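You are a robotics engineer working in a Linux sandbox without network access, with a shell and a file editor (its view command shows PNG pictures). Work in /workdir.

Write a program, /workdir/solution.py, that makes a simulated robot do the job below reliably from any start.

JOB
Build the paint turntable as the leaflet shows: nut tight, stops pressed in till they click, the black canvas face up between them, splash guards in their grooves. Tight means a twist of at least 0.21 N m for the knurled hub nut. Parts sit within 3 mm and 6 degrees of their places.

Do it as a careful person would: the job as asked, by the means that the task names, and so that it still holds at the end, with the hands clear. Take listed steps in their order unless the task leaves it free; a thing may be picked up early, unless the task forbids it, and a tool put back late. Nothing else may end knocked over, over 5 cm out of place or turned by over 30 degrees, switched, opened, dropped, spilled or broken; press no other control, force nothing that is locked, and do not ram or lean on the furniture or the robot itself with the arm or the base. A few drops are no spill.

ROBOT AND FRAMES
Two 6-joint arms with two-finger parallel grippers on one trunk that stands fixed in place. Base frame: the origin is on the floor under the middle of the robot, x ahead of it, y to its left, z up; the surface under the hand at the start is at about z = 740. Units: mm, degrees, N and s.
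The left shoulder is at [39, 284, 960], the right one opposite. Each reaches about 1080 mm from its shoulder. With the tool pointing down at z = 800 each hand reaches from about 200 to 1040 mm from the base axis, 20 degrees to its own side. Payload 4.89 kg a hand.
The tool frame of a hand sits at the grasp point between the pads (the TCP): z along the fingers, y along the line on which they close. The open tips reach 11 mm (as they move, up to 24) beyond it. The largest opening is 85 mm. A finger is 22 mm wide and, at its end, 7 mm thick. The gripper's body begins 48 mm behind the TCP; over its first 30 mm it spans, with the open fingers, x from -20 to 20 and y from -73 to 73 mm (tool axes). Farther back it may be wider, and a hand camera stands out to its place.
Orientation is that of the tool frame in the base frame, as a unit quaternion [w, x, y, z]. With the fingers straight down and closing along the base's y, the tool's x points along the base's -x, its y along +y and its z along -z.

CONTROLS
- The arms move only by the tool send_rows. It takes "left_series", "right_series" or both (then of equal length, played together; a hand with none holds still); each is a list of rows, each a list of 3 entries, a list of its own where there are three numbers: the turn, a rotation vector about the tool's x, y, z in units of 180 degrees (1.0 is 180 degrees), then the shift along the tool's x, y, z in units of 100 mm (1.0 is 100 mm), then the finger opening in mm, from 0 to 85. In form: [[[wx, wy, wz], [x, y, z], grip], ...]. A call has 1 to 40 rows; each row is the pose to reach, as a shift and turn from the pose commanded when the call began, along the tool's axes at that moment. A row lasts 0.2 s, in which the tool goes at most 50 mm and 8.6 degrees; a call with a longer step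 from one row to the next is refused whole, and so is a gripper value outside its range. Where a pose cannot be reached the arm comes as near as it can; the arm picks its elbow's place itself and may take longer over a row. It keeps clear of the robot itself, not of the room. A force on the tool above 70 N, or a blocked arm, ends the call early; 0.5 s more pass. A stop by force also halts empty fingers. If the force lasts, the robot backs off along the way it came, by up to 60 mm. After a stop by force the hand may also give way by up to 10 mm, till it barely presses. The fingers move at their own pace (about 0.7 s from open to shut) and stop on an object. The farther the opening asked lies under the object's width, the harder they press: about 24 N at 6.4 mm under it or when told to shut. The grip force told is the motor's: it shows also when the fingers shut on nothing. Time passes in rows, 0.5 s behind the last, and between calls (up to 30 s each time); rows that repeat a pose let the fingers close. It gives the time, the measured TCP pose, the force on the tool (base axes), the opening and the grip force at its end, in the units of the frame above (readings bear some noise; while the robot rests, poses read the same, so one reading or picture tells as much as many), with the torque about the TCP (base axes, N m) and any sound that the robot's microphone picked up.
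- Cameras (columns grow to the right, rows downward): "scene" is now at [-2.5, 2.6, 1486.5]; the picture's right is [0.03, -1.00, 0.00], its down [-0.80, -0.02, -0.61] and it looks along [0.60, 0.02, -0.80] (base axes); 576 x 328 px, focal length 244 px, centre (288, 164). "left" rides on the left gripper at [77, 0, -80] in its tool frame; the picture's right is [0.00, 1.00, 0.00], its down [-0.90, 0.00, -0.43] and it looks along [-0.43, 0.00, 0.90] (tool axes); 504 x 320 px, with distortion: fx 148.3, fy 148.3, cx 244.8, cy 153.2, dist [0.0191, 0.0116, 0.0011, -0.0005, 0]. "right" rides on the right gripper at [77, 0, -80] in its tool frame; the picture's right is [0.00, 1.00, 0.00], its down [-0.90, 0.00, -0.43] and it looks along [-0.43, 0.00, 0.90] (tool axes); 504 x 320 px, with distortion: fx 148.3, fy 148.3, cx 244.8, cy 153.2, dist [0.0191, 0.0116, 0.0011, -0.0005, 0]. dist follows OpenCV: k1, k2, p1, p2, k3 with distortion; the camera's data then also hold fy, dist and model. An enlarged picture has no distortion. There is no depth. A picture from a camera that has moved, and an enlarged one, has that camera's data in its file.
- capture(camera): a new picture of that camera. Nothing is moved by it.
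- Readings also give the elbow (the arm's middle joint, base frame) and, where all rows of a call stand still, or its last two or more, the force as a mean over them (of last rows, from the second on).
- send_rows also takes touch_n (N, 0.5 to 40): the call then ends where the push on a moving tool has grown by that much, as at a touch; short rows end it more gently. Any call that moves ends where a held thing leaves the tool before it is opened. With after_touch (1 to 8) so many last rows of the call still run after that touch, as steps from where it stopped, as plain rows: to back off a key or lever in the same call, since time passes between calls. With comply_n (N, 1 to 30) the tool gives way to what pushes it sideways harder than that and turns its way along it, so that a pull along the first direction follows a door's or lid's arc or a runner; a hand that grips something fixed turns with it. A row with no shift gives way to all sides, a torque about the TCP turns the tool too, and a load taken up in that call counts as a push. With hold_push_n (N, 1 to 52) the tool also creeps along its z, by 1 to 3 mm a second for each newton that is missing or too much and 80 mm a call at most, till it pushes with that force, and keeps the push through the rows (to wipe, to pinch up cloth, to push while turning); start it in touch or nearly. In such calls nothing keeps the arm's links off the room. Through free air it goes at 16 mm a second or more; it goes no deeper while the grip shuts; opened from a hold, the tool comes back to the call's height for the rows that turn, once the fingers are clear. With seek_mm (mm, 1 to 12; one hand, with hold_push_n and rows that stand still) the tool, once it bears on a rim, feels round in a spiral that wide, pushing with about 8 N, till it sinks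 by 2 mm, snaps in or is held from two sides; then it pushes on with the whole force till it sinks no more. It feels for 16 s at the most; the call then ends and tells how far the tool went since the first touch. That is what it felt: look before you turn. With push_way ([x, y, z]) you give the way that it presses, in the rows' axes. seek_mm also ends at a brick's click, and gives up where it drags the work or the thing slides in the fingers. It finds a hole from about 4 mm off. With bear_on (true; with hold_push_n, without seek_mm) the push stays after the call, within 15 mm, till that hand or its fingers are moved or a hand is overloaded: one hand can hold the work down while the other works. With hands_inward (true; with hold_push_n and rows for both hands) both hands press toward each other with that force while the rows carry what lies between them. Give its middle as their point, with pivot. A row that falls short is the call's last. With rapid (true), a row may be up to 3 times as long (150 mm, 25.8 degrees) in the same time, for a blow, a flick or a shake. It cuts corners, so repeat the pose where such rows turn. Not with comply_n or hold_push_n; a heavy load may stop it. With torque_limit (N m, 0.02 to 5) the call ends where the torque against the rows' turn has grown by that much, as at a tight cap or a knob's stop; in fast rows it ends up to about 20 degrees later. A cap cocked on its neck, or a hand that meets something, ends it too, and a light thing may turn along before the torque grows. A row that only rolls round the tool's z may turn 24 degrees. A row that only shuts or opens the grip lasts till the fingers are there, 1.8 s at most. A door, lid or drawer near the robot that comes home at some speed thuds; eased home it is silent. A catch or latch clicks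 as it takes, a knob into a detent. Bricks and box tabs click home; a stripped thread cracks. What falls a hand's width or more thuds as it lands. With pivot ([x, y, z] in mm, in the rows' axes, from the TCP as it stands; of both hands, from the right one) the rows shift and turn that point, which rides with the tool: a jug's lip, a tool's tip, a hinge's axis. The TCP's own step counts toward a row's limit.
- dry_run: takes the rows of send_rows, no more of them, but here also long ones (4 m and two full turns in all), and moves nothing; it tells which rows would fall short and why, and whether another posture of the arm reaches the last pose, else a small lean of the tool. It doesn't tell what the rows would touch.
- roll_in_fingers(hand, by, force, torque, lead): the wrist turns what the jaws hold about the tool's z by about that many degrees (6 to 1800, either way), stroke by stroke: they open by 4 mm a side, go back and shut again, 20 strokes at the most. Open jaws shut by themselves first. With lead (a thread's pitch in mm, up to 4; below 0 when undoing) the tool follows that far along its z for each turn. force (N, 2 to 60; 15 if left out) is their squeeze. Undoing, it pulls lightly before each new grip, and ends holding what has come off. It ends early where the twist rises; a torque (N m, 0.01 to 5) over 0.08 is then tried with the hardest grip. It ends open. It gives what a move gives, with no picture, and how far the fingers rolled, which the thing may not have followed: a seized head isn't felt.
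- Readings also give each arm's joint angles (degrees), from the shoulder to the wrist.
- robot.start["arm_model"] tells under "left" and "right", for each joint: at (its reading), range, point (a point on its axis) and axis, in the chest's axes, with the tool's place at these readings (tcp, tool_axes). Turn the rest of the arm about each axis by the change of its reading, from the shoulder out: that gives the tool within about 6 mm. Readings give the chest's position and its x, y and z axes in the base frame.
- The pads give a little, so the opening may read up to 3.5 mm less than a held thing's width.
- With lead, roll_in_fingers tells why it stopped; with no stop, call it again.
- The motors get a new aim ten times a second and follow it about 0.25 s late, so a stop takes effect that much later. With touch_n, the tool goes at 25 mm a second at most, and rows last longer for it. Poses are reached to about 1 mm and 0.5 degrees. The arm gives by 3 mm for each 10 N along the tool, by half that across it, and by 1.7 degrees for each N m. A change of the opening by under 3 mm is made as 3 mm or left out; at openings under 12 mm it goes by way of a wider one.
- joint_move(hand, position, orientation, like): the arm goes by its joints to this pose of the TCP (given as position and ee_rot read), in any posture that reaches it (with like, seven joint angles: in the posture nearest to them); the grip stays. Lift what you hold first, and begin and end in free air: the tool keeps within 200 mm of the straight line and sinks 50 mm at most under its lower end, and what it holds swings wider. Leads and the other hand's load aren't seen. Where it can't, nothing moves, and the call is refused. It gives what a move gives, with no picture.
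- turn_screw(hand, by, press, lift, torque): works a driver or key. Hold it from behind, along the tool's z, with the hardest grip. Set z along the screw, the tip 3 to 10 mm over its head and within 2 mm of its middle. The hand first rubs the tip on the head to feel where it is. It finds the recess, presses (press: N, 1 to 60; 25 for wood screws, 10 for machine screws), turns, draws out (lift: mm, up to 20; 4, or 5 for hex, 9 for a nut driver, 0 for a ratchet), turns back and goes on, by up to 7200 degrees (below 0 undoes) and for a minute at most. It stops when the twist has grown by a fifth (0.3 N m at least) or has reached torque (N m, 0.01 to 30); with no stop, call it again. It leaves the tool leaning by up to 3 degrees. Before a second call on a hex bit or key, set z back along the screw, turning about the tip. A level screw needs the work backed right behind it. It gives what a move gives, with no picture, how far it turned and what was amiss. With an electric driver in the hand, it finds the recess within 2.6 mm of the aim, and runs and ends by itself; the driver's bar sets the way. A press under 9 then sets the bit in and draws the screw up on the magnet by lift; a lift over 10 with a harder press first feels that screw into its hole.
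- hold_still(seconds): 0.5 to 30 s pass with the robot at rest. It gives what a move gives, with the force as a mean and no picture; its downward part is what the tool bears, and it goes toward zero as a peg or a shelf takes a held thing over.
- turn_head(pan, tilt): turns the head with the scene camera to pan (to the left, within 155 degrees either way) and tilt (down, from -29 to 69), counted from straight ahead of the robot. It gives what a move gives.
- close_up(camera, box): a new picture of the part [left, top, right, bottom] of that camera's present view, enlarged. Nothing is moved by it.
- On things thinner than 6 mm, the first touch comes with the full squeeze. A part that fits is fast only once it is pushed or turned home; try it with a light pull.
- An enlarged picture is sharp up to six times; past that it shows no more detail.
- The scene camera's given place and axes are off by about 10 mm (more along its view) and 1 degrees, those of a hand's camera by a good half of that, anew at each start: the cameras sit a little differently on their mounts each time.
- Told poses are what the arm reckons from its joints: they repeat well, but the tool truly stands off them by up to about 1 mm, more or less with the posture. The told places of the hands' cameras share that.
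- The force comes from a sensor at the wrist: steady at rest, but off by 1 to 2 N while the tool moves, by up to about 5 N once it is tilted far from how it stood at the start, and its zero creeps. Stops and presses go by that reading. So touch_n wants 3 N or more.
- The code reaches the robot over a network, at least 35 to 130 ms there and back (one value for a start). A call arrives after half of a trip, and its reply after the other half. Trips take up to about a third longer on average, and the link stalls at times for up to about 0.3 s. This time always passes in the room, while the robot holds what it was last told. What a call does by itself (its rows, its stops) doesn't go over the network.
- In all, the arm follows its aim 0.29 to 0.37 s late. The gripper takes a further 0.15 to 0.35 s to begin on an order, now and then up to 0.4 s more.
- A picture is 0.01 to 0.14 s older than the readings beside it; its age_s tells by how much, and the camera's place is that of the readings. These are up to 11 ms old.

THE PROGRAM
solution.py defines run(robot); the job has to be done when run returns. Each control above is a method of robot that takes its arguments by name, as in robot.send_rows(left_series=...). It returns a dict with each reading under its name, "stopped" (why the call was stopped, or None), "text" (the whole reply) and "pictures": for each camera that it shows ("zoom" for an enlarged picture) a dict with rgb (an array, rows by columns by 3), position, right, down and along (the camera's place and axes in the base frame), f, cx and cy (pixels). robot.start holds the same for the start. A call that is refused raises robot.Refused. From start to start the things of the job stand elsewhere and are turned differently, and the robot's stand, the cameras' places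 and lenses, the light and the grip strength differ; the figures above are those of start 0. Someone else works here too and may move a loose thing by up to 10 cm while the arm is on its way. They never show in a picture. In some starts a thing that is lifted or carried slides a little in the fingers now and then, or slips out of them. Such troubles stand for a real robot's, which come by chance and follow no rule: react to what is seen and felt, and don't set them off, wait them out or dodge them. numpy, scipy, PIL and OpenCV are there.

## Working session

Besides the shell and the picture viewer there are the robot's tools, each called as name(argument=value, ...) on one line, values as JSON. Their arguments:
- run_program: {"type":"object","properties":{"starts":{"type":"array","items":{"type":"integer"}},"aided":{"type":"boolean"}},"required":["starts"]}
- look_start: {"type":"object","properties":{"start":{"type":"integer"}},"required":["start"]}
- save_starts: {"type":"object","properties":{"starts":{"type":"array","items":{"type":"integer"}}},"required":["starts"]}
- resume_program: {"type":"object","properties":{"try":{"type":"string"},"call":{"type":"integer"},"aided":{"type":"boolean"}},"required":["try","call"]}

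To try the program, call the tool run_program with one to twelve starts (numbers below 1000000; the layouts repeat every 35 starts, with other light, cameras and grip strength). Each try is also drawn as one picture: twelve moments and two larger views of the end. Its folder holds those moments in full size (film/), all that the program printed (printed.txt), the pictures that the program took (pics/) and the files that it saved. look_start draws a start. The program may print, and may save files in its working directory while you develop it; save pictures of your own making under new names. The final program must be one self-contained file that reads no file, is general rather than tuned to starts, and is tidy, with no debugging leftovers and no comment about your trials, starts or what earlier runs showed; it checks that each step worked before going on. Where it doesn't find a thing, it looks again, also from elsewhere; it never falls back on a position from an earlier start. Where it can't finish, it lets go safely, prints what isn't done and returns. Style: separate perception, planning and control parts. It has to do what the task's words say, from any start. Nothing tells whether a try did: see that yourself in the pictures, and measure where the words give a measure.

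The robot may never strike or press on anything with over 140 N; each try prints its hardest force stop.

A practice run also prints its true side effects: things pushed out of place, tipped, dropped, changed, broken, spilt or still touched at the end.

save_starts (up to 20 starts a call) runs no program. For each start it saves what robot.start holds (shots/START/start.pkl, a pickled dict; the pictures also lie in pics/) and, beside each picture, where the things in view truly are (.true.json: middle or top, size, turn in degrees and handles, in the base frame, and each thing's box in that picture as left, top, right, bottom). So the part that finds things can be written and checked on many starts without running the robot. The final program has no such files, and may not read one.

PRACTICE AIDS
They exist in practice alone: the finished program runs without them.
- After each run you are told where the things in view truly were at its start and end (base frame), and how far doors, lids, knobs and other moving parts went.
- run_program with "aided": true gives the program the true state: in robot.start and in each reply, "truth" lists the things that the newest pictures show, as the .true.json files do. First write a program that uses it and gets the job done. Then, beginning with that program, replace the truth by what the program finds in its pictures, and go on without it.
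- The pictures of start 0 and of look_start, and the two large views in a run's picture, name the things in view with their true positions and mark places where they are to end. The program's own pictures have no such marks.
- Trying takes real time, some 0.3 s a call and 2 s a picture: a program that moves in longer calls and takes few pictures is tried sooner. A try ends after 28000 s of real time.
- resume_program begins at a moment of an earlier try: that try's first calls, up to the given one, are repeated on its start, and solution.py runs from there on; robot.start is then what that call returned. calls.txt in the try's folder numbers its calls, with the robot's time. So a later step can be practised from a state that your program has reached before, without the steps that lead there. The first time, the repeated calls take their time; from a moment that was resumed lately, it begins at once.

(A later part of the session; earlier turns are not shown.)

```bash
cd /workdir; ls; wc -l src/*; ls runs | tail -12; cat x_light.py; cat mk.py; cat dev_tail.py
```

```text
cal.pkl
dev.py
dev_tail.py
dv.py
ed.py
exp_lib.py
f1.txt
f2.txt
fake.py
lib0.py
meas.py
mk.py
mk_exp.sh
mont.py
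pics
reach_lib.py
reach_test.py
reach_test2.py
runs
shots
solution.py
src
src_026
start0
t1.py
t10.py
t11.py
t12.py
t13.py
t14.py
t15.py
t16.py
t17.py
t18.py
t19.py
t2.py
t20.py
t21.py
t22.py
t23.py
t24.py
t25.py
t26.py
t27.py
t3.py
t4.py
t5.py
t6.py
t7.py
t8.py
t9.py
truth_list.py
v
x_light.py
    16 src/a_head.py
   159 src/b_geom.py
   172 src/c_kit.py
   271 src/d_see.py
   110 src/e_kin.py
   394 src/f_plan.py
   252 src/g_control.py
   287 src/h_look.py
   169 src/i_carry.py
   260 src/j_job.py
  2090 total
023_start10
023_start8
024_start0
025_start1
026_start0
026_start1
026_start10
026_start12
027_start10
027_start12
027_start2
027_start8

def _light(job):
    b, C, L = job.bench, job.carrier, job.lookout
    def fallen(hand, thing):
        log('FALLEN', thing.shape.name, 'from', thing.pose.p)
        p = thing.pose.p.copy(); hand.grip = 85.; b.things.remove(thing)
        hand.go(hand.pose.raised(60))
        for yaw in (0, -70):
            for v in L.view_table(hand, vec(p[0], p[1], TABLE_Z), yaw, (170, 170)):
                log('  truth', [(t['centre'], t['yaw'], t['tilt']) for t in _S['truth'] if TRUE.get(thing.shape.name, thing.shape.name) in t['name'] and 'centre' in t])
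        raise Missing('fallen')
    L.find_again = fallen
    homes = [Thing(GUARD, t.pose) for t in b.all(GUARD)]
    def attempt(f, *a):
        try: f(*a)
        except (Missing, Setback) as e:
            log('FAILED', repr(e))
            if job.left.load or job.right.load: raise
    def tour(thing):
        home = Seat(Thing(thing.shape, thing.pose), [Pose()], LIFT_FREE.get(thing.shape, 0.0))
        seat = Seat(b.base, turns_at(0, 85, QUARTERS), 9)
        hand, plan = C.reach_for(thing, seat); log('tour', thing.shape.name)
        try:
            C.take(hand, thing, plan.grasp); home.parent.pose = thing.pose.at_height(home.parent.pose.p[2]) if thing.shape is not CANVAS else home.parent.pose
            job.rig.travel(hand, plan.place.raised(15) @ hand.hold.inv())
            (L.watch_load if thing.shape is CANVAS else L.measure_load)(hand)
            if thing.shape is CANVAS:
                job.rig.give_room(hand); job.rig.travel(hand, home.parent.pose.raised(25) @ hand.hold.inv()); hand.feel(hand.pose.raised(-28), 4.0); hand.let_go(50); hand.go(hand.pose.shifted(home.parent.pose.R @ plan.grasp.back))
            else: C.set_down(hand, plan.grasp, home, home.parent.pose)
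        except Slipped: fallen(hand, thing)
    for t in b.all(STOP)[:3]: attempt(tour, t)
    c = b.all(CANVAS)[0]; job.rig.give_room(job.left); c.pose = next(L.sights_from_above(job.left, c, 235, 20), c.pose); attempt(tour, c)
    attempt(job.guards)
    for t, h in zip([t for t in b.all(GUARD) if t.parent][:3], homes):
        attempt(C.mount, t, Seat(h, turns_at(0, 0, (0, 180)), 24))
Job.steps = lambda job: [('survey', job.survey), ('light', lambda: (dump(job, 1), _light(job)))]
Job.perform = lambda job, name, step: step()
"""mk.py [final] | [state.json] [last_step] [extra.py]"""
import sys,os,json
src=''.join(open('src/'+f).read() for f in sorted(os.listdir('src')) if f.endswith('.py'))
a=sys.argv[1:]
if 'final' not in a:
    st=[x for x in a if x.endswith('.json')]; last=[int(x) for x in a if x.isdigit()]; ex=[x for x in a if x.endswith('.py')]
    R=json.load(open(st[0])) if st else None
    src+='\nRESUME = %r\nLAST = %d\n'%(R,last[0] if last else 99)+open('dev_tail.py').read()+''.join(open(x).read() for x in ex)
    if R: print('resume at call',R['n'],'step',R['step'])
open('solution.py','w').write(src); compile(src,'solution.py','exec')


# ---------------------------------------------------------------- development wrapper
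import json, time, traceback
np.set_printoptions(precision=2, suppress=True, linewidth=200)
_LOG = open('log.txt', 'w'); _S = dict(n=RESUME['n'] if RESUME else 0, t=0, truth=[], pics=0)
SHAPES = {s.name: s for s in (BASE, HUB, LEAFLET, ORANGE_BAR, GREEN_BAR, WASHER, BEARING, NUT, STOP, CANVAS, GUARD)}
TRUE = {'base': 'turntable base', 'hub': 'turntable hub', 'stop': 'canvas stop', 'canvas': 'primed canvas'}
def log(*a):
    _LOG.write('[%d %.0fs] ' % (_S['n'], _S['t']) + ' '.join(str(x) for x in a) + '\n'); _LOG.flush()
_print = print
def print(*a): _print('[%d]' % _S['n'], *a); log('PRINT', *a)
def vs_truth(shape, pose):
    zs = shape.edges[:, 2]; c = pose((0, 0, (zs.max() + (-10 if shape is STOP else 0)) / 2))
    T = [t for t in _S['truth'] if TRUE.get(shape.name, shape.name) in t['name'] and 'centre' in t]
    if not T: return ''
    t = min(T, key=lambda t: np.linalg.norm(c - t['centre']))
    return ' | err %s yaw %.1f truetilt %s' % ((c - t['centre']).round(1), wrap(pose.yaw - t['yaw'], shape.period or 1e-9) if shape.period else 0, t['tilt'])
_call = Link.call
def _call2(self, name, **a):
    _S['n'] += 1
    try: r = _call(self, name, **a)
    except Setback as e: log('REFUSED', name, e); raise
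    _S['t'] = r.get('time_s', _S['t'])
    if name in ('close_up', 'capture'): _S['pics'] += 1; _S['truth'] = r.get('truth') or []
    heard = [l for l in r['text'].splitlines() if l.startswith('heard') or 'heard:' in l]
    sides = [s for s in OTHER if s + '_series' in a or a.get('hand') == s]
    if r['stopped'] or heard or name == 'roll_in_fingers' or len(sides) == 2 or 'touch_n' in a:
        log('  ', name, [(s[0], r[s + '_position'], r[s + '_force'], r[s + '_gripper_width']) for s in sides], (r['stopped'] or '')[:110], heard or '', r.get('fingers rolled', ''))
    return r
Link.call = _call2
def wrap_method(cls, name, after=None, before=None):
    f = getattr(cls, name)
    def g(self, *a, **k):
        b = before(self, *a, **k) if before else None
        r = f(self, *a, **k)
        if after: after(self, r, b, *a, **k)
        return r
    setattr(cls, name, g)
_fits = []
_Fit = Fit.__init__
def _fit2(self, *a): _Fit(self, *a); _fits.append(self); del _fits[:-60]
Fit.__init__ = _fit2
def _bestfit():
    f = max(_fits, key=lambda f: f.support * min(1, 0.3 + f.colour), default=None)
    return 'no fit' if not f else 'merit %.2f sup %.2f col %.2f shown %.2f n %d (%d fits)' % (f.merit, f.support, f.colour, f.shown, f.count, len(_fits))
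def _after_sight(self, r, b, hand, thing, *a, **k):
    log('sight', hand.side[0], thing.shape.name, _bestfit(), 'NONE' + vs_truth(thing.shape, thing.pose) if r is None else 'moved %s %.1f' % ((r.p - thing.pose.p)[:2], wrap(r.yaw - thing.pose.yaw)) + vs_truth(thing.shape, r))
wrap_method(Lookout, 'sight', _after_sight, lambda *a, **k: _fits.clear())
def _before_load(self, hand): _fits.clear(); return hand.hold
def _after_load(self, r, b, hand):
    log('load', hand.side[0], hand.load.shape.name, _bestfit(), 'hold change', hand.hold.p - b.p, rotvec_of(hand.hold.R @ b.R.T), vs_truth(hand.load.shape, hand.load.pose))
wrap_method(Lookout, 'measure_load', _after_load, _before_load); wrap_method(Lookout, 'watch_load', _after_load, _before_load)
wrap_method(Lookout, 'calibrate', lambda s, r, b, h: log('cal', h.side, h.mount.p, rotvec_of(h.mount.R), vs_truth(BASE, s.bench.base.pose)))
wrap_method(Lookout, 'find_again', lambda s, r, b, h, t: log('found again', t.shape.name, t.pose.p, vs_truth(t.shape, t.pose)))
wrap_method(Lookout, 'find_base', lambda s, r, b, h: log('found base', s.bench.base.pose.p, vs_truth(BASE, s.bench.base.pose)))
wrap_method(Lookout, 'take_stock', lambda s, r, b, h: log('stock', s.bench.leaflet.pose.p, s.bench.leaflet.pose.yaw, [(t.shape.name[:5], *t.pose.p[:2].round().tolist()) for t in s.bench.things]))
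wrap_method(Hand, 'seize', lambda s, r, b, t, g: log('seize', s.side[0], t.shape.name, r, 'width', s.width, 'force', s.reading('grasp_force'), 'tool', s.pose.p, s.pose.R[:, 2]))
wrap_method(Carrier, 'reach_for', lambda s, r, b, t, seat: log('plan', t.shape.name, r[1].side, 'cost %.1f' % r[1].cost, 'wide', r[1].grasp.wide, 'drop %.1f' % r[1].grasp.drop))
wrap_method(Carrier, 'lower', lambda s, r, b, h, tool, g, seat: log('lower', r, 'off', h.pose.p - tool.p))
wrap_method(Carrier, 'draw_nearer', lambda s, r, b, bar: log('dragged', b.p, b.yaw, '->', bar.pose.p, bar.pose.yaw), lambda s, bar: bar.pose)
wrap_method(Rig, 'press_both', lambda s, r, b, *a: log('pressed', r))
import pickle
def _plain(o):
    if isinstance(o, Pose): return ('Pose', o.p, o.R)
    if isinstance(o, Solid): return ('Solid', o.pose.p, o.pose.R, o.half, o.is_round)
    if isinstance(o, Shape): return ('Shape', o.name)
    if isinstance(o, (list, tuple)): return [_plain(x) for x in o]
    return o
_CASES = open('cases.pkl', 'wb'); _views = []
_hl = Lookout.look
def _look2(self, *a): v = _hl(self, *a); _views[:] = [v]; return v
Lookout.look = _look2
def _case(kind, L, hand, thing, guess, **k):
    v = _views[0]
    pickle.dump(dict(kind=kind, n=_S['n'], side=hand.side, shape=thing.shape.name, guess=_plain(guess), tool=_plain(hand.pose), mount=_plain(hand.mount), brightness=v.brightness,
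                     blockers=_plain(v.blockers), others=_plain(L.bench.solids([thing])), truth=_S['truth'], **k), _CASES); _CASES.flush()
wrap_method(Lookout, 'sight', lambda s, r, b, hand, thing, *a, **k: _case('sight', s, hand, thing, thing.pose, args=a, kw=k, result=_plain(r)))
wrap_method(Lookout, 'measure_load', lambda s, r, b, hand: _case('load', s, hand, hand.load, b, result=_plain(hand.load.pose)), lambda s, hand: hand.load.pose)
def _P(p): return [p.p.tolist(), p.R.tolist()]
def dump(job, step):
    b = job.bench; things = [b.base, b.leaflet, *b.things]
    d = dict(n=_S['n'], step=step, things=[[t.shape.name, _P(t.pose), things.index(t.parent) if t.parent else None] for t in things],
             holders=[[_P(s.pose), s.half.tolist(), s.is_round] for s in b.holders],
             hands={s: dict(mount=_P(h.mount), brightness=h.brightness, grip=h.grip, lens={k: float(h.lens[k]) for k in ('f', 'cx', 'cy')}) for s, h in job.rig.hands.items()},
             readings={k: v for k, v in job.rig.link.readings.items() if k.startswith(('left_', 'right_'))})
    json.dump(d, open('state_%02d.json' % step, 'w'), default=lambda o: np.asarray(o).tolist())
def restore(robot):
    robot.start = {**RESUME['readings'], **robot.start, 'pictures': {s: dict(h['lens'], rgb=np.zeros((320, 504, 3))) for s, h in RESUME['hands'].items()}}
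    job = Job(robot); b = job.bench
    things = [Thing(SHAPES[n], Pose(*p)) for n, p, _ in RESUME['things']]
    for t, (_, _, k) in zip(things, RESUME['things']): t.parent = None if k is None else things[k]
    b.base, b.leaflet, b.things = things[0], things[1], things[2:]
    b.holders = [Solid(Pose(*p), h, r) for p, h, r in RESUME['holders']]
    for s, h in RESUME['hands'].items():
        hand = job.rig.hands[s]; hand.mount, hand.brightness, hand.grip = Pose(*h['mount']), h['brightness'], h['grip']
    return job
_steps = Job.steps
def _steps2(job):
    def wrapped(k, name, f):
        def g():
            if k: dump(job, k)
            log('=== STEP', k, name, 'cpu %.0f' % time.process_time(), 'pics', _S['pics']); f()
        return g
    return [(name, wrapped(k, name, f)) for k, (name, f) in enumerate(_steps(job))][RESUME['step'] if RESUME else 0:LAST + 1]
Job.steps = _steps2
_run, _Job = run, Job
def run(robot):
    global Job
    if RESUME:
        job = restore(robot); Job = lambda robot: job
    try: _run(robot)
    except Exception: print(traceback.format_exc()[-900:])
    log('END cpu %.0f' % time.process_time(), 'pics', _S['pics'])
```

```bash
cd /workdir; cat src/a_* src/b_* src/c_*
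```

```text
"""Builds the paint turntable of the leaflet with two arms and their hand cameras.

Parts of this file: geometry, perception, planning, control, and the job's steps.
Units are mm, degrees, N and s; places are in the robot's base frame.
"""
import collections
import functools
import itertools
import math

import cv2
import numpy as np
from scipy.optimize import least_squares
from scipy.spatial.distance import cdist
from scipy.spatial.transform import Rotation

# ======================================================================================
# Geometry
# ======================================================================================

EX, EY, EZ = np.eye(3)
TOOL_DOWN = np.diag([-1.0, 1.0, -1.0])


def vec(*values):
    return np.array(values, float)


def unit(v):
    return v / np.linalg.norm(v, axis=-1, keepdims=True)


def rot(rotvec):
    """Rotation matrix of a rotation vector in degrees."""
    return Rotation.from_rotvec(rotvec, degrees=True).as_matrix()


def rotvec_of(R):
    return Rotation.from_matrix(R).as_rotvec(degrees=True)


def heading(yaw):
    return vec(math.cos(math.radians(yaw)), math.sin(math.radians(yaw)), 0.0)


def wrap(angle, period=360.0):
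    return (angle + period / 2) % period - period / 2


class Pose:
    """A rigid placement: axes R and origin p."""

    def __init__(self, p=(0.0, 0.0, 0.0), R=None):
        self.p = np.array(p, float)
        self.R = np.eye(3) if R is None else np.array(R, float)

    def __matmul__(self, other):
        return Pose(self.p + self.R @ other.p, self.R @ other.R)

    def __call__(self, points):
        return np.asarray(points, float) @ self.R.T + self.p

    def inv(self):
        return Pose(-self.R.T @ self.p, self.R.T)

    def shifted(self, by):
        return Pose(self.p + by, self.R)

    def raised(self, dz):
        return self.shifted(dz * EZ)

    def at_height(self, z):
        return self.raised(z - self.p[2])

    def turned(self, rotvec, about=None):
        """Turned by a rotation vector of the outer frame, about a point (its own origin by default)."""
        about = self.p if about is None else about
        Q = rot(rotvec)
        return Pose(about + Q @ (self.p - about), Q @ self.R)

    def toward(self, other, t):
        return Pose(self.p + t * (other.p - self.p), self.R @ rot(t * rotvec_of(self.R.T @ other.R)))

    def gap(self, other):
        """Distance and angle to another pose."""
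        return np.linalg.norm(other.p - self.p), np.linalg.norm(rotvec_of(self.R.T @ other.R))

    def levelled(self):
        return upright(*self.p, self.yaw)

    @property
    def yaw(self):
        return bearing_of(self.R[:, 0])

    @property
    def tilt(self):
        return math.degrees(math.acos(np.clip(self.R[2, 2], -1, 1)))


def upright(x, y, z, yaw=0.0):
    return Pose((x, y, z), rot(yaw * EZ))


def tool_down(p, yaw=0.0, lean=0.0):
    """A tool pointing down, its camera on the side opposite to heading(yaw), its tip leant toward that heading."""
    return Pose(p, rot(yaw * EZ) @ rot(-lean * EY) @ TOOL_DOWN)


def tool_level(p, yaw, pitch, camera_side):
    """A tool pointing along heading(yaw) and pitched down, its fingers one over the other."""
    z, y = heading(yaw), camera_side * EZ
    return Pose(p, rot(pitch * np.cross(EZ, z)) @ np.c_[np.cross(y, z), y, z])


def bearing_of(v):
    return math.degrees(math.atan2(v[1], v[0]))


def flat(v):
    return v * vec(1, 1, 0)


class Solid:
    """A box with half sizes along the axes of a pose or, if round, the cylinder about its z axis that fits in it."""

    def __init__(self, pose, half, is_round=False):
        self.pose, self.half, self.is_round = pose, np.array(half, float), is_round

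    def placed(self, pose):
        return Solid(pose @ self.pose, self.half, self.is_round)

    def grown(self, by):
        return Solid(self.pose, self.half + by, self.is_round)

    def hides(self, eye, points, slack=0.15):
        """Which of the points lie behind this solid, as seen from the eye."""
        o, d = (eye - self.pose.p) @ self.pose.R, (points - eye) @ self.pose.R
        d, half = np.where(np.abs(d) < 1e-9, 1e-9, d), self.half - slack
        near, far = (-half - o) / d, (half - o) / d
        enter, leave = np.minimum(near, far).max(axis=1), np.maximum(near, far).min(axis=1)
        if self.is_round:
            a, b = (d[:, :2] ** 2).sum(axis=1), d[:, :2] @ o[:2]
            root = np.sqrt(np.maximum(b * b - a * (o[:2] @ o[:2] - half[0] ** 2), 0))
            enter, leave = np.maximum(enter, (-b - root) / a), np.minimum(leave, (-b + root) / a)
        return np.maximum(enter, 0) < np.minimum(leave, 1)


class Solids:
    """Many solids, stacked for measuring distances."""

    def __init__(self, solids):
        self.p, self.R = np.array([s.pose.p for s in solids]), np.array([s.pose.R for s in solids])
        self.half, self.is_round = np.array([s.half for s in solids]), np.array([s.is_round for s in solids])

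    def distances(self, points):
        """The distance of each point from each solid, below 0 inside it; a row for each solid."""
        q = np.abs((points - self.p[:, None]) @ self.R)
        q[self.is_round, :, 0] = np.hypot(q[self.is_round, :, 0], q[self.is_round, :, 1])
        q[self.is_round, :, 1] = 0
        d = q - self.half[:, None]
        return np.sqrt((np.maximum(d, 0) ** 2).sum(axis=-1)) + np.minimum(d.max(axis=-1), 0)


def block(low, high):
    return Solid(Pose(np.add(low, high) / 2), np.abs(np.subtract(high, low)) / 2)


def slab(half_x, half_y, low, high, x=0.0, y=0.0):
    return block((x - half_x, y - half_y, low), (x + half_x, y + half_y, high))


def drum(radius, low, high):
    return Solid(Pose((0, 0, (low + high) / 2)), (radius, radius, (high - low) / 2), True)


# ======================================================================================
# The kit: each shape has its origin in the middle of its foot
# ======================================================================================

TABLE_Z = 740.0
PLATE_TOP, SPINDLE_TOP, POST_TOP, GROOVE = 17.0, 47.0, 87.0, 122.5
HUB_DECK, STUD_TOP, BAR_HEIGHT, STOP_CIRCLE, NUT_PITCH = 24.0, 57.0, 14.0, 82.0, 1.5
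QUARTERS = (0.0, 90.0, 180.0, 270.0)


def ring(radius, z, x=0.0, y=0.0):
    """Edge samples, as rows of place and direction, round a level circle."""
    t = np.linspace(0, 2 * math.pi, int(12 + 3 * radius), endpoint=False)
    return np.c_[x + radius * np.cos(t), y + radius * np.sin(t), np.full(len(t), z), -np.sin(t), np.cos(t), 0 * t]


def line(start, end, spacing):
    start, way = np.array(start, float), np.subtract(end, start)
    count = max(2, round(np.linalg.norm(way) / spacing))
    t = (np.arange(count) + 1.0) / (count + 1)
    return np.c_[start + t[:, None] * way, np.tile(unit(way), (count, 1))]


def outline(corners, z, spacing):
    return np.vstack([line((*a, z), (*b, z), spacing) for a, b in zip(corners, [*corners[1:], corners[0]])])


def rectangle(half_x, half_y, x=0.0, y=0.0):
    return [(x + half_x, y + half_y), (x - half_x, y + half_y), (x - half_x, y - half_y), (x + half_x, y - half_y)]


def prism(corners, low, high, spacing):
    uprights = [line((*c, low), (*c, high), spacing) for c in corners]
    return np.vstack([outline(corners, low, spacing), outline(corners, high, spacing), *uprights])


def placed_edges(edges, pose):
    return np.c_[pose(edges[:, :3]), edges[:, 3:] @ pose.R.T]


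def four_times(edges):
    return np.vstack([placed_edges(edges, upright(0, 0, 0, yaw)) for yaw in QUARTERS])


class Shape:
    """What a kind of thing looks like and what room it takes.

    face is the solid whose top shows its colour, period the turn after which it looks the same (0 if round),
    barrels are upright round walls (radius, low, high) whose outline depends on where they are seen from.
    """

    def __init__(self, name, colour, period, solids, edges, barrels=(), face=None):
        self.name, self.colour, self.period = name, colour, period
        self.solids, self.edges, self.barrels = solids, np.vstack(edges), barrels
        self.height = self.edges[:, 2].max()
        self.radius = np.hypot(self.edges[:, 0], self.edges[:, 1]).max()
        self._describe_face(face or solids[0])

    def _describe_face(self, face):
        """Places to sample when searching: the face's core, spots all over it, its rim from inside and outside."""
        half, circle = face.half, np.array([heading(30.0 * k) for k in range(12)])
        self.detail = min(half[:2].max() / 14, half[:2].min(), max(3.5, half[:2].min() / 22))
        self.apart = np.clip(1.2 * half, 8, 140) * (1.6 if self.period == 180 else 1.0)
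        self.core = face.pose(0.72 * half[:2].min() * circle[::2] + half[2] * EZ)
        if face.is_round:
            spots, rim, outward = np.vstack([0.6 * circle, 0.82 * circle]), circle, circle
        else:
            spots = np.array([(x, y, 0) for x in np.linspace(-0.92, 0.92, 12) for y in (-0.7, 0, 0.7)])
            outward = np.repeat(circle[::3], 2, axis=0)
            rim = outward + np.cross(EZ, outward) * np.tile([[0.4], [-0.4]], (4, 1))
        self.spots = face.pose((spots + EZ) * half)
        self.inside = face.pose((rim + EZ) * half - outward * np.minimum(3.0, 0.6 * half))
        self.outside = face.pose((rim + EZ) * half + outward * 3.5)
        points, normal = self.edges[:, :3], face.pose.R[:, 2]
        hidden = np.any([s.hides(face.pose(1e4 * EZ), points + 0.3 * normal) for s in self.solids], axis=0)
        on_top = ((points - face.pose.p) @ normal > half[2] - 0.8) & (np.abs(self.edges[:, 3:] @ normal) < 0.5)
        self.crest = self.edges[on_top & ~hidden]
        self.outline = (self.crest if self.radius > 50 else self.edges)[::2, :3]

    def edges_from(self, eye):
        """All edge samples, with the outlines of round walls for an eye in the shape's frame."""
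        found, bearing = [self.edges], bearing_of(eye)
        for radius, low, high in self.barrels:
            if math.hypot(eye[0], eye[1]) > 1.5 * radius:
                spread = math.degrees(math.acos(radius / math.hypot(eye[0], eye[1])))
                for foot in (radius * heading(bearing + spread), radius * heading(bearing - spread)):
                    found.append(line(foot + low * EZ, foot + high * EZ, 2.0))
        return np.vstack(found)


def _base():
    half = [(110.6, 110.6), (119.25, 110.6), (119.25, 117.6), (125.75, 117.6), (125.75, 110.6), (134.2, 110.6)]
    top = half + [(134.2, 134.2)] + [c[::-1] for c in half[:0:-1]]
    post = [outline(top, POST_TOP, 3.0)]
    post += [line((*c, PLATE_TOP), (*c, POST_TOP), 9.0) for c in rectangle(11.85, 11.85, GROOVE, GROOVE)]
    post += [line((134, -110, PLATE_TOP), (134, 110, PLATE_TOP), 6.0)]
    solids = [slab(134, 134, 0, PLATE_TOP), drum(5, PLATE_TOP, SPINDLE_TOP - 3),
              drum(3.2, PLATE_TOP, SPINDLE_TOP)]
    solids += [slab(11.8, 11.8, PLATE_TOP, POST_TOP, x, y) for x, y in rectangle(GROOVE, GROOVE)]
    return Shape("base", "wood", 90, solids, [four_times(np.vstack(post)), ring(3.2, SPINDLE_TOP)],
                 [(5, PLATE_TOP + 14, SPINDLE_TOP - 4)])


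def _hub():
    lug = [(13.2, 13.2), (23.5, 13.2), (19.0, 19.0), (13.2, 23.5)]
    lugs = four_times(np.vstack([outline(lug, 30, 1.5), line((13.2, 13.2, 24), (23.5, 13.2, 24), 2.0),
                                 line((13.2, 13.2, 24), (13.2, 23.5, 24), 2.0)]))
    solids = [drum(27.8, 0, HUB_DECK - 0.4), drum(5, HUB_DECK, STUD_TOP - 4),
              drum(3, HUB_DECK, STUD_TOP)]
    solids += [slab(3.5, 3.5, HUB_DECK, 30, x, y) for x, y in rectangle(16.7, 16.7)]
    return Shape("hub", "purple", 90, solids, [ring(28, 0.3), ring(27.9, HUB_DECK - 0.4), lugs, ring(3.0, STUD_TOP)],
                 [(28, 1, HUB_DECK - 1), (5, 32, STUD_TOP - 5)])


def _bar(colour, notch_up):
    flat, notched = (0.0, BAR_HEIGHT) if notch_up else (BAR_HEIGHT, 0.0)
    middle = BAR_HEIGHT / 2
    edges = [outline(rectangle(100, 12), flat, 4.0), outline(rectangle(12.5, 12), middle, 3.0),
             ring(5.8, flat), ring(5.8, middle)]
    solids = [slab(12.5, 12, flat, middle)]
    for side in (1, -1):
        edges += [outline(rectangle(43.75, 12, side * 56.25), notched, 4.0)]
        edges += [ring(3.6, z, side * STOP_CIRCLE) for z in (0.0, BAR_HEIGHT)]
        edges += [line((side * 100, y, 0), (side * 100, y, BAR_HEIGHT), 3.0) for y in (12, -12)]
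        solids += [slab(43.75, 12, 0, BAR_HEIGHT, side * 56.25)]
    return Shape(colour + " cross arm", colour, 180, solids, edges, face=slab(100, 12, 0, BAR_HEIGHT))


def _disc(name, colour, radius, bore, height):
    """Its rims are bevelled."""
    edges = [ring(radius - 0.3, height - 0.1), ring(bore, height), ring(radius - 0.2, 0.1)]
    return Shape(name, colour, 0, [drum(radius - 0.3, 0, height - 0.1)], edges,
                 [(radius - 0.1, 1, height - 1)] if height > 5 else [])


def _leaflet():
    """The board leans back from its foot, which runs along x; it faces +y."""
    board = Pose((0, 0, 3), rot(-60.5 * EX)) @ Pose((0, -151.5, 0))
    edges = placed_edges(outline(rectangle(211.7, 151.5), 0, 10.0), board)
    return Shape("leaflet", "paper", 360, [slab(211.7, 151.5, -3, 0).placed(board)], [edges])


def _board(name, colour, period, half_x, half_y, height, spacing):
    return Shape(name, colour, period, [slab(half_x, half_y, 0, height)],
                 [prism(rectangle(half_x, half_y), 0, height, spacing)])


BASE, HUB, LEAFLET = _base(), _hub(), _leaflet()
ORANGE_BAR, GREEN_BAR = _bar("orange", True), _bar("green", False)
WASHER = _disc("washer", "steel", 17.0, 5.85, 2.0)
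BEARING = _disc("thrust bearing", "steel", 20.0, 5.9, 11.0)
NUT = _disc("hub nut", "black", 15.75, 5.25, 14.0)
STOP = Shape("stop", "red", 0, [drum(12.8, 0, 9.3), drum(5, 9, 21), drum(3, 9, 24), drum(3.5, -10, 0)],
             [ring(12.8, 0), ring(12.85, 9.3), ring(3, 24)], [(13, 1, 8.5), (5, 12, 20)])
CANVAS = _board("canvas", "black", 90, 75, 75, 18, 5.0)
GUARD = _board("splash guard", "white", 180, 117, 2.5, 95, 5.0)
GUARD.edges = np.vstack([GUARD.edges] + [line((x, -2.5, 95), (x, 2.5, 95), 0.6) for x in (117, -117)])


class Thing:
    """A thing of some shape where it is believed to be, and the thing that it is mounted on."""

    def __init__(self, shape, pose):
        self.shape, self.pose, self.parent = shape, pose, None

    def solids(self):
        return [s.placed(self.pose) for s in self.shape.solids]

    def rides_on(self, other):
        return self is other or (self.parent is not None and self.parent.rides_on(other))
```

```bash
cd /workdir; cat src/d_* src/e_*
```

```text
# ======================================================================================
# Perception: finding the kit's shapes in pictures
# ======================================================================================

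FREE = 50.0
RESTING = vec(FREE, FREE, 0.05, 0.1, 0.1, FREE)
UNSURE = vec(FREE, FREE, 6.0, 1.0, 1.0, FREE)
SIZE_DOUBT = 0.7  # per cent

# hue and its tolerance, range of saturation, range of brightness against that of the picture
COLOURS = {
    "wood": (36, 16, (0.16, 0.58), (0.5, 9)), "orange": (27, 14, (0.47, 9), (0.5, 9)),
    "green": (148, 22, (0.36, 9), (0.25, 9)), "purple": (268, 22, (0.32, 9), (0.25, 9)),
    "red": (358, 14, (0.52, 9), (0.35, 9)), "black": (0, 360, (-9, 0.45), (-9, 0.62)),
    "steel": (0, 360, (-9, 0.22), (0.45, 9)), "white": (0, 360, (-9, 0.2), (1.0, 9)),
    "paper": (0, 360, (-9, 0.3), (0.7, 9))}


def nudged(pose, x, axes=np.eye(3)):
    """A pose shifted by x[:3] and turned by x[3:], both along the given axes."""
    return pose.turned(axes @ x[3:]).shifted(axes @ x[:3])


def sample(image, pixels):
    pixels = np.asarray(pixels, np.float32)
    blocks = [cv2.remap(image, block, None, cv2.INTER_LINEAR, borderMode=cv2.BORDER_REPLICATE)
              for block in np.array_split(pixels, 1 + len(pixels) // 30000)]
    return np.concatenate(blocks)


def within(value, limits, softness):
    return np.clip(0.5 + np.minimum(value - limits[0], limits[1] - value) / softness, 0, 1)


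def unhidden(eye, points, solids):
    """Which of the points none of the solids hides from the eye."""
    seen = np.ones(len(points), bool)
    if len(points) and len(solids):
        middle = points.mean(axis=0)
        spread, way = np.linalg.norm(points - middle, axis=1).max(), middle - eye
        centres = np.array([s.pose.p for s in solids]) - eye
        off_line = centres - np.clip(centres @ way / (way @ way), 0, 1)[:, None] * way
        for k in np.flatnonzero(np.linalg.norm(off_line, axis=1) - spread
                                < np.linalg.norm([s.half for s in solids], axis=1)):
            seen &= ~solids[k].hides(eye, points)
    return seen


class View:
    """An undistorted picture, its camera, and the robot's own solids that may hide things in it."""

    def __init__(self, picture, correction=Pose(), blockers=(), brightness=None):
        axes = np.c_[picture["right"], picture["down"], picture["along"]]
        self.told = Pose(picture["position"], Rotation.from_matrix(axes).as_matrix())
        self.camera, self.blockers = self.told @ correction, list(blockers)
        self.f, self.centre = picture["f"], vec(picture["cx"], picture["cy"]) - 0.5
        self.rgb = cv2.GaussianBlur(np.asarray(picture["rgb"], np.float32) / 255, (0, 0), 0.8)
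        self.lab = cv2.cvtColor(self.rgb, cv2.COLOR_RGB2Lab)
        self.hsv = cv2.cvtColor(self.rgb, cv2.COLOR_RGB2HSV)
        self.size = vec(*self.lab.shape[1::-1])
        self.faint = 0.35 + 1.6 * np.median(np.linalg.norm(np.gradient(self.lab, axis=0), axis=-1))
        self.brightness = brightness or float(np.percentile(self.hsv[..., 2], 60))

    def project(self, points, camera=None):
        camera = camera or self.camera
        q = (points - camera.p) @ camera.R
        return self.centre + self.f * q[..., :2] / np.maximum(q[..., 2:], 1e-3)

    def covers(self, pixels, border=2.0):
        return np.all((pixels >= border) & (pixels <= self.size - 1 - border), axis=-1)

    def shows(self, points, solids=()):
        """Which of the points lie in the picture and behind nothing."""
        seen = self.covers(self.project(points))
        seen[seen] = unhidden(self.camera.p, points[seen], [*self.blockers, *solids])
        return seen

    def pixel_size(self, point):
        return max((point - self.camera.p) @ self.camera.R[:, 2], 40.0) / self.f

    def tint(self, colour):
        """How much each pixel looks like a colour, from 0 to 1."""
        hue, tolerance, saturation, brightness = COLOURS[colour]
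        return (within(wrap(self.hsv[..., 0] - hue), (-tolerance, tolerance), 8)
                * within(self.hsv[..., 1], saturation, 0.12)
                * within(self.hsv[..., 2] / self.brightness, brightness, 0.25)).astype(np.float32)

    def edge_field(self, blur):
        """The direction across the edge at each pixel as a doubled angle, weighted by how plain the edge is."""
        dy, dx = np.gradient(cv2.GaussianBlur(self.lab, (0, 0), blur), axis=(0, 1))
        xx, yy, xy = (dx * dx).sum(axis=-1), (dy * dy).sum(axis=-1), (dx * dy).sum(axis=-1)
        slope = np.sqrt(xx + yy) + 1e-6
        return (np.dstack([xx - yy, 2 * xy]) / (slope * (slope + 3.0 / math.hypot(1, blur)))[..., None]).astype("f4")

    def edge_offsets(self, pixels, normals, width):
        """For each sample, the offset along its normal to the likeliest edge nearby, and how plain that edge is."""
        steps = np.arange(-math.ceil(2.5 * width) - 2, math.ceil(2.5 * width) + 2.1, 0.5)
        across = pixels[:, None] + steps[:, None] * normals[:, None]
        along = normals[:, None, ::-1] * vec(1, -1)
        profile = sum(sample(self.lab, across + t * along) for t in (-1.2, 0.0, 1.2)) / 3
        slope = np.linalg.norm(profile[:, 2:] - profile[:, :-2], axis=-1)
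        before, here, after, steps = slope[:, :-2], slope[:, 1:-1], slope[:, 2:], steps[2:-2]
        merit = ((here >= before) & (here > after)) * np.sqrt(here) * np.exp(-0.5 * (steps / (1.3 * width)) ** 2)
        merit *= here ** 2 / (here ** 2 + self.faint ** 2)
        pick = np.arange(len(pixels)), merit.argmax(axis=1)
        a, b, c = before[pick], here[pick], after[pick]
        offsets = steps[pick[1]] + np.clip(0.25 * (a - c) / np.minimum(a - 2 * b + c, -1e-6), -0.5, 0.5)
        return offsets, (merit[pick] > 0) * b ** 4 / (b ** 4 + self.faint ** 4)


class Match:
    """The visible edges of a shape at a pose, paired with the edges in a view."""

    def __init__(self, view, shape, pose, others, width):
        edges = shape.edges_from(pose.inv()(view.camera.p))
        edges = edges[unhidden(pose.inv()(view.camera.p), edges[:, :3], shape.solids)]
        seen = view.shows(pose(edges[:, :3]), others)
        edges, self.shown = edges[seen], seen.mean()
        pixels = view.project(pose(edges[:, :3]))
        ways = view.project(pose(edges[:, :3] + 0.1 * edges[:, 3:])) - pixels
        plain = np.linalg.norm(ways, axis=1) > 0.02 / view.pixel_size(pose.p)
        self.view, self.points, self.count = view, edges[plain, :3], int(plain.sum())
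        self.normals = unit(ways[plain])[:, ::-1] * vec(-1, 1)
        self.offsets, self.weights = np.zeros(0), np.zeros(0)
        if self.count:
            self.offsets, self.weights = view.edge_offsets(pixels[plain], self.normals, width)
        self.targets = (pixels[plain] * self.normals).sum(axis=1) + self.offsets
        self.tolerance = max(0.9, 0.42 / view.pixel_size(pose.p))

    def errors(self, pose, camera=None):
        return (self.view.project(pose(self.points), camera) * self.normals).sum(axis=1) - self.targets

    def agreement(self, errors):
        """How many samples have an edge right where they should."""
        return float((self.weights / (1 + (errors / self.tolerance) ** 4)).sum())


class Fit:
    """A pose with the share of its visible edges that the view bears out, and of its face that has its colour.

    Both are judged where the shape appears to be, which may be a little nearer or farther than it is.
    """

    def __init__(self, view, shape, pose, others, apparent):
        self.pose, self.match = pose, Match(view, shape, apparent, others, 1.5)
        self.count, self.shown = self.match.count, self.match.shown
        self.support = self.match.agreement(self.match.offsets) / max(self.count, 20)
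        spots = apparent(shape.spots)
        seen = view.shows(spots, [*(s.placed(apparent) for s in shape.solids), *others])
        self.colour = sample(view.tint(shape.colour), view.project(spots)[None])[0, seen].mean() if seen.any() else 0.6
        self.merit = self.support * min(1.0, 0.3 + self.colour)


def refine(view, shape, guess, spread=RESTING, others=(), capture=2.5, axes=np.eye(3)):
    """Fits the shape's edges to those in the view; spread is the doubt of the guess along and about the axes.

    A seventh unknown slides the shape along the line of sight, as blur and glare change how large it looks.
    """
    if not shape.period:
        spread = np.where(np.abs(np.r_[0, 0, 0, guess.R[:, 2] @ axes]) > 0.9, 0.01, spread)
    points = guess(shape.edges[::3, :3])
    seen = view.shows(points, others)
    sight_line = points[seen if seen.any() else ...].mean(axis=0) - view.camera.p
    x, spread = np.zeros(7), np.r_[spread, SIZE_DOUBT]

    def apparent(x):
        return nudged(guess, x[:6], axes).shifted(x[6] / 100 * sight_line)

    for share in (1.0, 0.7, 0.45, 0.3, 0.15, 0.0, 0.0):
        pose = apparent(x)
        pixel = view.pixel_size(pose.p)
        width = min(max(share * capture / pixel, 0.4 / pixel, 1.2), 14.0)
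        match = Match(view, shape, pose, others, width)
        error, step = match.errors(pose), np.zeros(7)
        J = np.array([match.errors(apparent(x + 0.01 * e)) - error for e in np.eye(7)]).T / 0.01
        weight = match.weights * min(1.0, 30 / max(match.count, 1)) / (0.3 * width) ** 2
        for _ in range(4):
            w = weight / (1 + ((error + J @ step) / (0.6 * max(width, 1 / pixel))) ** 2) ** 2
            step = -np.linalg.solve(J.T @ (w[:, None] * J) + np.diag(spread ** -2), J.T @ (w * error) + x / spread ** 2)
        x += step
    return Fit(view, shape, nudged(guess, x[:6], axes), others, apparent(x))


def thinned(rows, count):
    return rows[np.unique(np.linspace(0, len(rows) - 1, count).astype(int))]


def rough_poses(view, shape, guess, reach, turn, count, others, aside=math.inf):
    """The likeliest poses as high as the guess and within reach and turn of it, by colour and edge directions."""
    pixel = view.pixel_size(guess.p)
    step = max(1.3 * pixel, shape.detail)
    ticks = step * np.arange(-(reach // step), reach // step + 1)
    places = np.stack(np.meshgrid(ticks, ticks, 0), axis=-1).reshape(-1, 3)
    places = guess.levelled()(places[(np.linalg.norm(places, axis=1) <= reach) & (np.abs(places[:, 1]) < aside)])
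    spin = min(turn, shape.period / 2)
    turns = np.linspace(-spin, spin, 1 + 2 * math.ceil(math.radians(spin) * shape.radius / step))
    axes = np.array([rot(t * EZ) @ guess.R for t in turns])
    tint = view.tint(shape.colour)

    def colour_at(points):
        pixels = view.project(points)
        return np.where(view.covers(pixels), sample(tint, pixels), 0.3).mean(axis=1)

    core = colour_at(places[:, None] + shape.core @ guess.R.T)
    if reach > 2 * shape.apart[:2].min():
        core *= view.shows(places + guess.R @ shape.core.mean(axis=0), others)
    places = places[np.argsort(-core)[:max(int((core > 0.33).sum()), 50)][:max(300000 // len(axes), 2000)]]
    colour = np.concatenate([colour_at(places[:, None] + thinned(shape.spots, 14) @ R.T) for R in axes])
    best = np.argsort(-colour)[:40000]
    places, axes, colour = places[best % len(places)], axes[best // len(places)], colour[best]
    crest = thinned(shape.crest, 48)
    points = places[:, None] + crest[:, :3] @ axes.transpose(0, 2, 1)
    pixels = view.project(points)
    way = unit(view.project(points + 0.1 * crest[:, 3:] @ axes.transpose(0, 2, 1)) - pixels + 1e-9)
    field = sample(view.edge_field(max(0.5, 0.45 * step / pixel)), pixels) * view.covers(pixels)[..., None]
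    edges = field[..., 0] * (way[..., 1] ** 2 - way[..., 0] ** 2) - field[..., 1] * 2 * way[..., 0] * way[..., 1]
    inside, outside = (colour_at(places[:, None] + rim @ axes.transpose(0, 2, 1))
                       for rim in (shape.inside, shape.outside))
    score, found = edges.mean(axis=1) + 0.25 * colour + 0.3 * (inside - outside), []
    while len(found) < count and score.max() > 0.2:
        k = score.argmax()
        found.append(Pose(places[k], axes[k]))
        score[np.linalg.norm((places - places[k]) @ axes[k] / shape.apart, axis=1) < 1] = 0
    return found


def search(view, shape, guess, reach, turn=180.0, count=3, spread=RESTING, others=()):
    """Fits of a shape that stands as high as the guess and within reach of it, the best first."""
    capture = 1.3 * max(shape.detail, 1.3 * view.pixel_size(guess.p))
    fits = []
    for pose in rough_poses(view, shape, guess, reach, turn, count, others):
        tries = [refine(view, shape, pose, spread, others, capture)]
        if 0.25 < tries[0].merit < 0.8 and shape.period and shape.height < 30:
            way = pose.p - view.camera.p
            parallax = flat(way) * shape.height / max(-way[2], 50)
            tries += [refine(view, shape, tries[0].pose.shifted(k * parallax), spread, others) for k in (0.5, 1.0)]
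        if shape.period == 180 and tries[0].merit > 0.3:
            tries += [refine(view, shape, slid, spread, others, capture)
                      for slid in rough_poses(view, shape, tries[0].pose, min(reach, 120), 0, 1, (), 5.0)]
        fits.append(max(tries, key=lambda fit: fit.merit))
    return sorted(fits, key=lambda fit: -fit.merit)


def mount_error(matches, pose):
    """From one camera's matches of a resting thing: the error of its mount, the thing's pose, the worst agreement."""
    spread = vec(FREE, FREE, 0.15, 0.1, 0.1, FREE, 5.0, 5.0, 12.0, 0.6, 0.6, 0.6)

    def errors(x):
        return [m.errors(nudged(pose, x[:6]), m.view.told @ nudged(Pose(), x[6:])) for m in matches]

    def residuals(x):
        weighted = [e * np.sqrt(m.weights * min(1.0, 30 / max(m.count, 1)) / (1 + (m.offsets / m.tolerance) ** 4))
                    / (0.4 * m.tolerance) for m, e in zip(matches, errors(x))]
        return np.concatenate([*weighted, x / spread])

    x = least_squares(residuals, np.zeros(12), x_scale=spread).x
    worst = min(m.agreement(e / 2) / max(m.agreement(m.offsets), 1.0) for m, e in zip(matches, errors(x)))
    return nudged(Pose(), x[6:]), nudged(pose, x[:6]), worst


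def gripper_blockers(opening):
    """Solids in the tool frame that hide things from the hand's own camera."""
    tip, half = tip_reach(opening), opening / 2
    solids = [block((-22, -40, -100), (22, 40, -52))]
    for side in (1, -1):
        solids += [block((-11.8, side * (half - 0.6), tip - 40), (11.8, side * (half + 8.5), tip + 0.8)),
                   block((-9, side * half, tip - 45), (9, side * (half + 16), tip - 6)),
                   block((-21, side * min(half, 15), -95), (21, side * 80, tip - 34))]
    return solids


# ======================================================================================
# Planning: the arms' kinematics and clearances
# ======================================================================================

SHOULDER = vec(60.0, 420.0, 960.0)
UPPER_ARM, FOREARM, WRIST_LINK, HAND_LENGTH = 425.0, 392.0, 100.0, 242.0
UPPER_ARM_OFFSET, FOREARM_OFFSET, HAND_OFFSET = 138.0, 7.0, 134.0
JOINT_LOW = vec(-165, -90, 9, -62, -165, -171)
JOINT_HIGH = vec(165, 108, 160, 268, 165, 171)
MIRROR = {"left": vec(1, 1, 1), "right": vec(1, -1, 1)}


def tip_reach(opening):
    """How far the fingertips reach beyond the TCP."""
    return math.sqrt(57.15 ** 2 - (opening / 2 - 4.9) ** 2) - 32.0


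def _arm_plane(swivel):
    """Returns the normal of the arm's plane and a function from an angle off the vertical to a direction in it."""
    out = heading(-swivel)
    return np.cross(EZ, out), lambda t: math.sin(math.radians(t)) * out + math.cos(math.radians(t)) * EZ


def _wrist_axes(q):
    normal, way = _arm_plane(q[0])
    slope = q[1] + q[2] - q[3] + 90
    z = math.sin(math.radians(q[4])) * way(slope + 90) - math.cos(math.radians(q[4])) * normal
    return way(slope), z


def solve_joints(side, tool, flipped=False, near_roll=0.0):
    """The six joint angles for a tool pose, or None; flipped picks the wrist that lies over a level tool."""
    m = MIRROR[side]
    p, R = tool.p * m, tool.R * np.outer(m, m)
    wrist = p - HAND_LENGTH * R[:, 2] - SHOULDER
    span = math.hypot(wrist[0], wrist[1])
    if span < HAND_OFFSET + 40:
        return None
    swivel = -math.degrees(math.atan2(wrist[1], wrist[0]) + math.asin(HAND_OFFSET / span))
    normal, way = _arm_plane(swivel)
    sign = -1 if flipped else 1
    bend = sign * math.degrees(math.acos(np.clip(-R[:, 2] @ normal, -1, 1)))
    slope = math.degrees(math.atan2(sign * R[:, 2] @ way(90), sign * R[2, 2])) - 90
    end = wrist - WRIST_LINK * way(slope)
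    r, h = end @ way(90), end[2]
    cosine = (r * r + h * h - UPPER_ARM ** 2 - FOREARM ** 2) / (2 * UPPER_ARM * FOREARM)
    if abs(cosine) > 1:
        return None
    elbow = math.acos(cosine)
    lift = math.atan2(r, h) - math.atan2(FOREARM * math.sin(elbow), UPPER_ARM + FOREARM * math.cos(elbow))
    lift, elbow = math.degrees(lift), math.degrees(elbow)
    pitch = wrap(lift + elbow + 90 - slope - 103) + 103
    x0 = -way(slope)
    roll = -math.degrees(math.atan2(R[:, 0] @ np.cross(R[:, 2], x0), R[:, 0] @ x0))
    return vec(swivel, lift, elbow, pitch, bend, near_roll + wrap(roll - near_roll))


def tool_pose(side, q):
    """The tool pose at these joint angles."""
    normal, way = _arm_plane(q[0])
    a, z = _wrist_axes(q)
    p = (SHOULDER - HAND_OFFSET * normal + UPPER_ARM * way(q[1]) + FOREARM * way(q[1] + q[2])
         + WRIST_LINK * a + HAND_LENGTH * z)
    m = MIRROR[side]
    return Pose(p * m, np.c_[-a, np.cross(a, z), z] @ rot(-q[5] * EZ) * np.outer(m, m))


def joints_allowed(q):
    return q is not None and bool(np.all(q >= JOINT_LOW) and np.all(q <= JOINT_HIGH)) and q[4] > 7


def _chain(start, end, count, radius):
    return np.c_[np.linspace(start, end, count), np.full(count, radius)]


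def link_balls(side, q):
    """Balls (x, y, z, radius) that cover the arm from the shoulder to the gripper's body."""
    normal, way = _arm_plane(q[0])
    a, z = _wrist_axes(q)
    upper = SHOULDER - UPPER_ARM_OFFSET * normal
    elbow = SHOULDER - FOREARM_OFFSET * normal + UPPER_ARM * way(q[1])
    w1 = elbow + FOREARM * way(q[1] + q[2])
    w2 = w1 - (HAND_OFFSET - FOREARM_OFFSET) * normal
    w3 = w2 + WRIST_LINK * a
    balls = np.vstack([
        _chain(upper, upper + UPPER_ARM * way(q[1]), 9, 60.0), _chain(elbow, w1, 15, 42.0),
        _chain(w1 + 22 * normal, w2, 7, 42.0), _chain(w2 - 22 * a, w3, 6, 42.0),
        _chain(w3 - 32 * z, w3 + 112 * z, 9, 40.0)])
    balls[:, :3] *= MIRROR[side]
    return balls


@functools.lru_cache(maxsize=None)
def gripper_balls(opening):
    """Balls in the tool frame that cover the fingers, their links and the camera."""
    tip, half = tip_reach(opening), opening / 2
    knuckle = vec(0, 54 + 0.14 * opening, -72 - 0.09 * opening)
    parts = [_chain((x, half + 3.5, tip - 3.5), (x, half + 3.5, tip - 36), 6, 3.5) for x in (-7.5, 0, 7.5)]
    parts += [_chain((0, half + 7, tip - 13), (0, half + 8, tip - 40), 4, 6.5),
              _chain((0, half + 21, tip - 54), knuckle, 5, 13.0), _chain(knuckle, (0, 30, -88), 3, 12.0),
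              _chain((0, 12, -70), (0, 24, -88), 2, 21.0)]
    finger = np.vstack(parts)
    extras = np.vstack([_chain((82, 0, -93), (45, 0, -114), 3, 19.0), _chain((-45, 0, -90), (-45, 0, -106), 2, 17.0)])
    return np.vstack([finger, finger * vec(1, -1, 1, 1), extras])


def placed_balls(balls, pose):
    return np.c_[pose(balls[:, :3]), balls[:, 3]]
```

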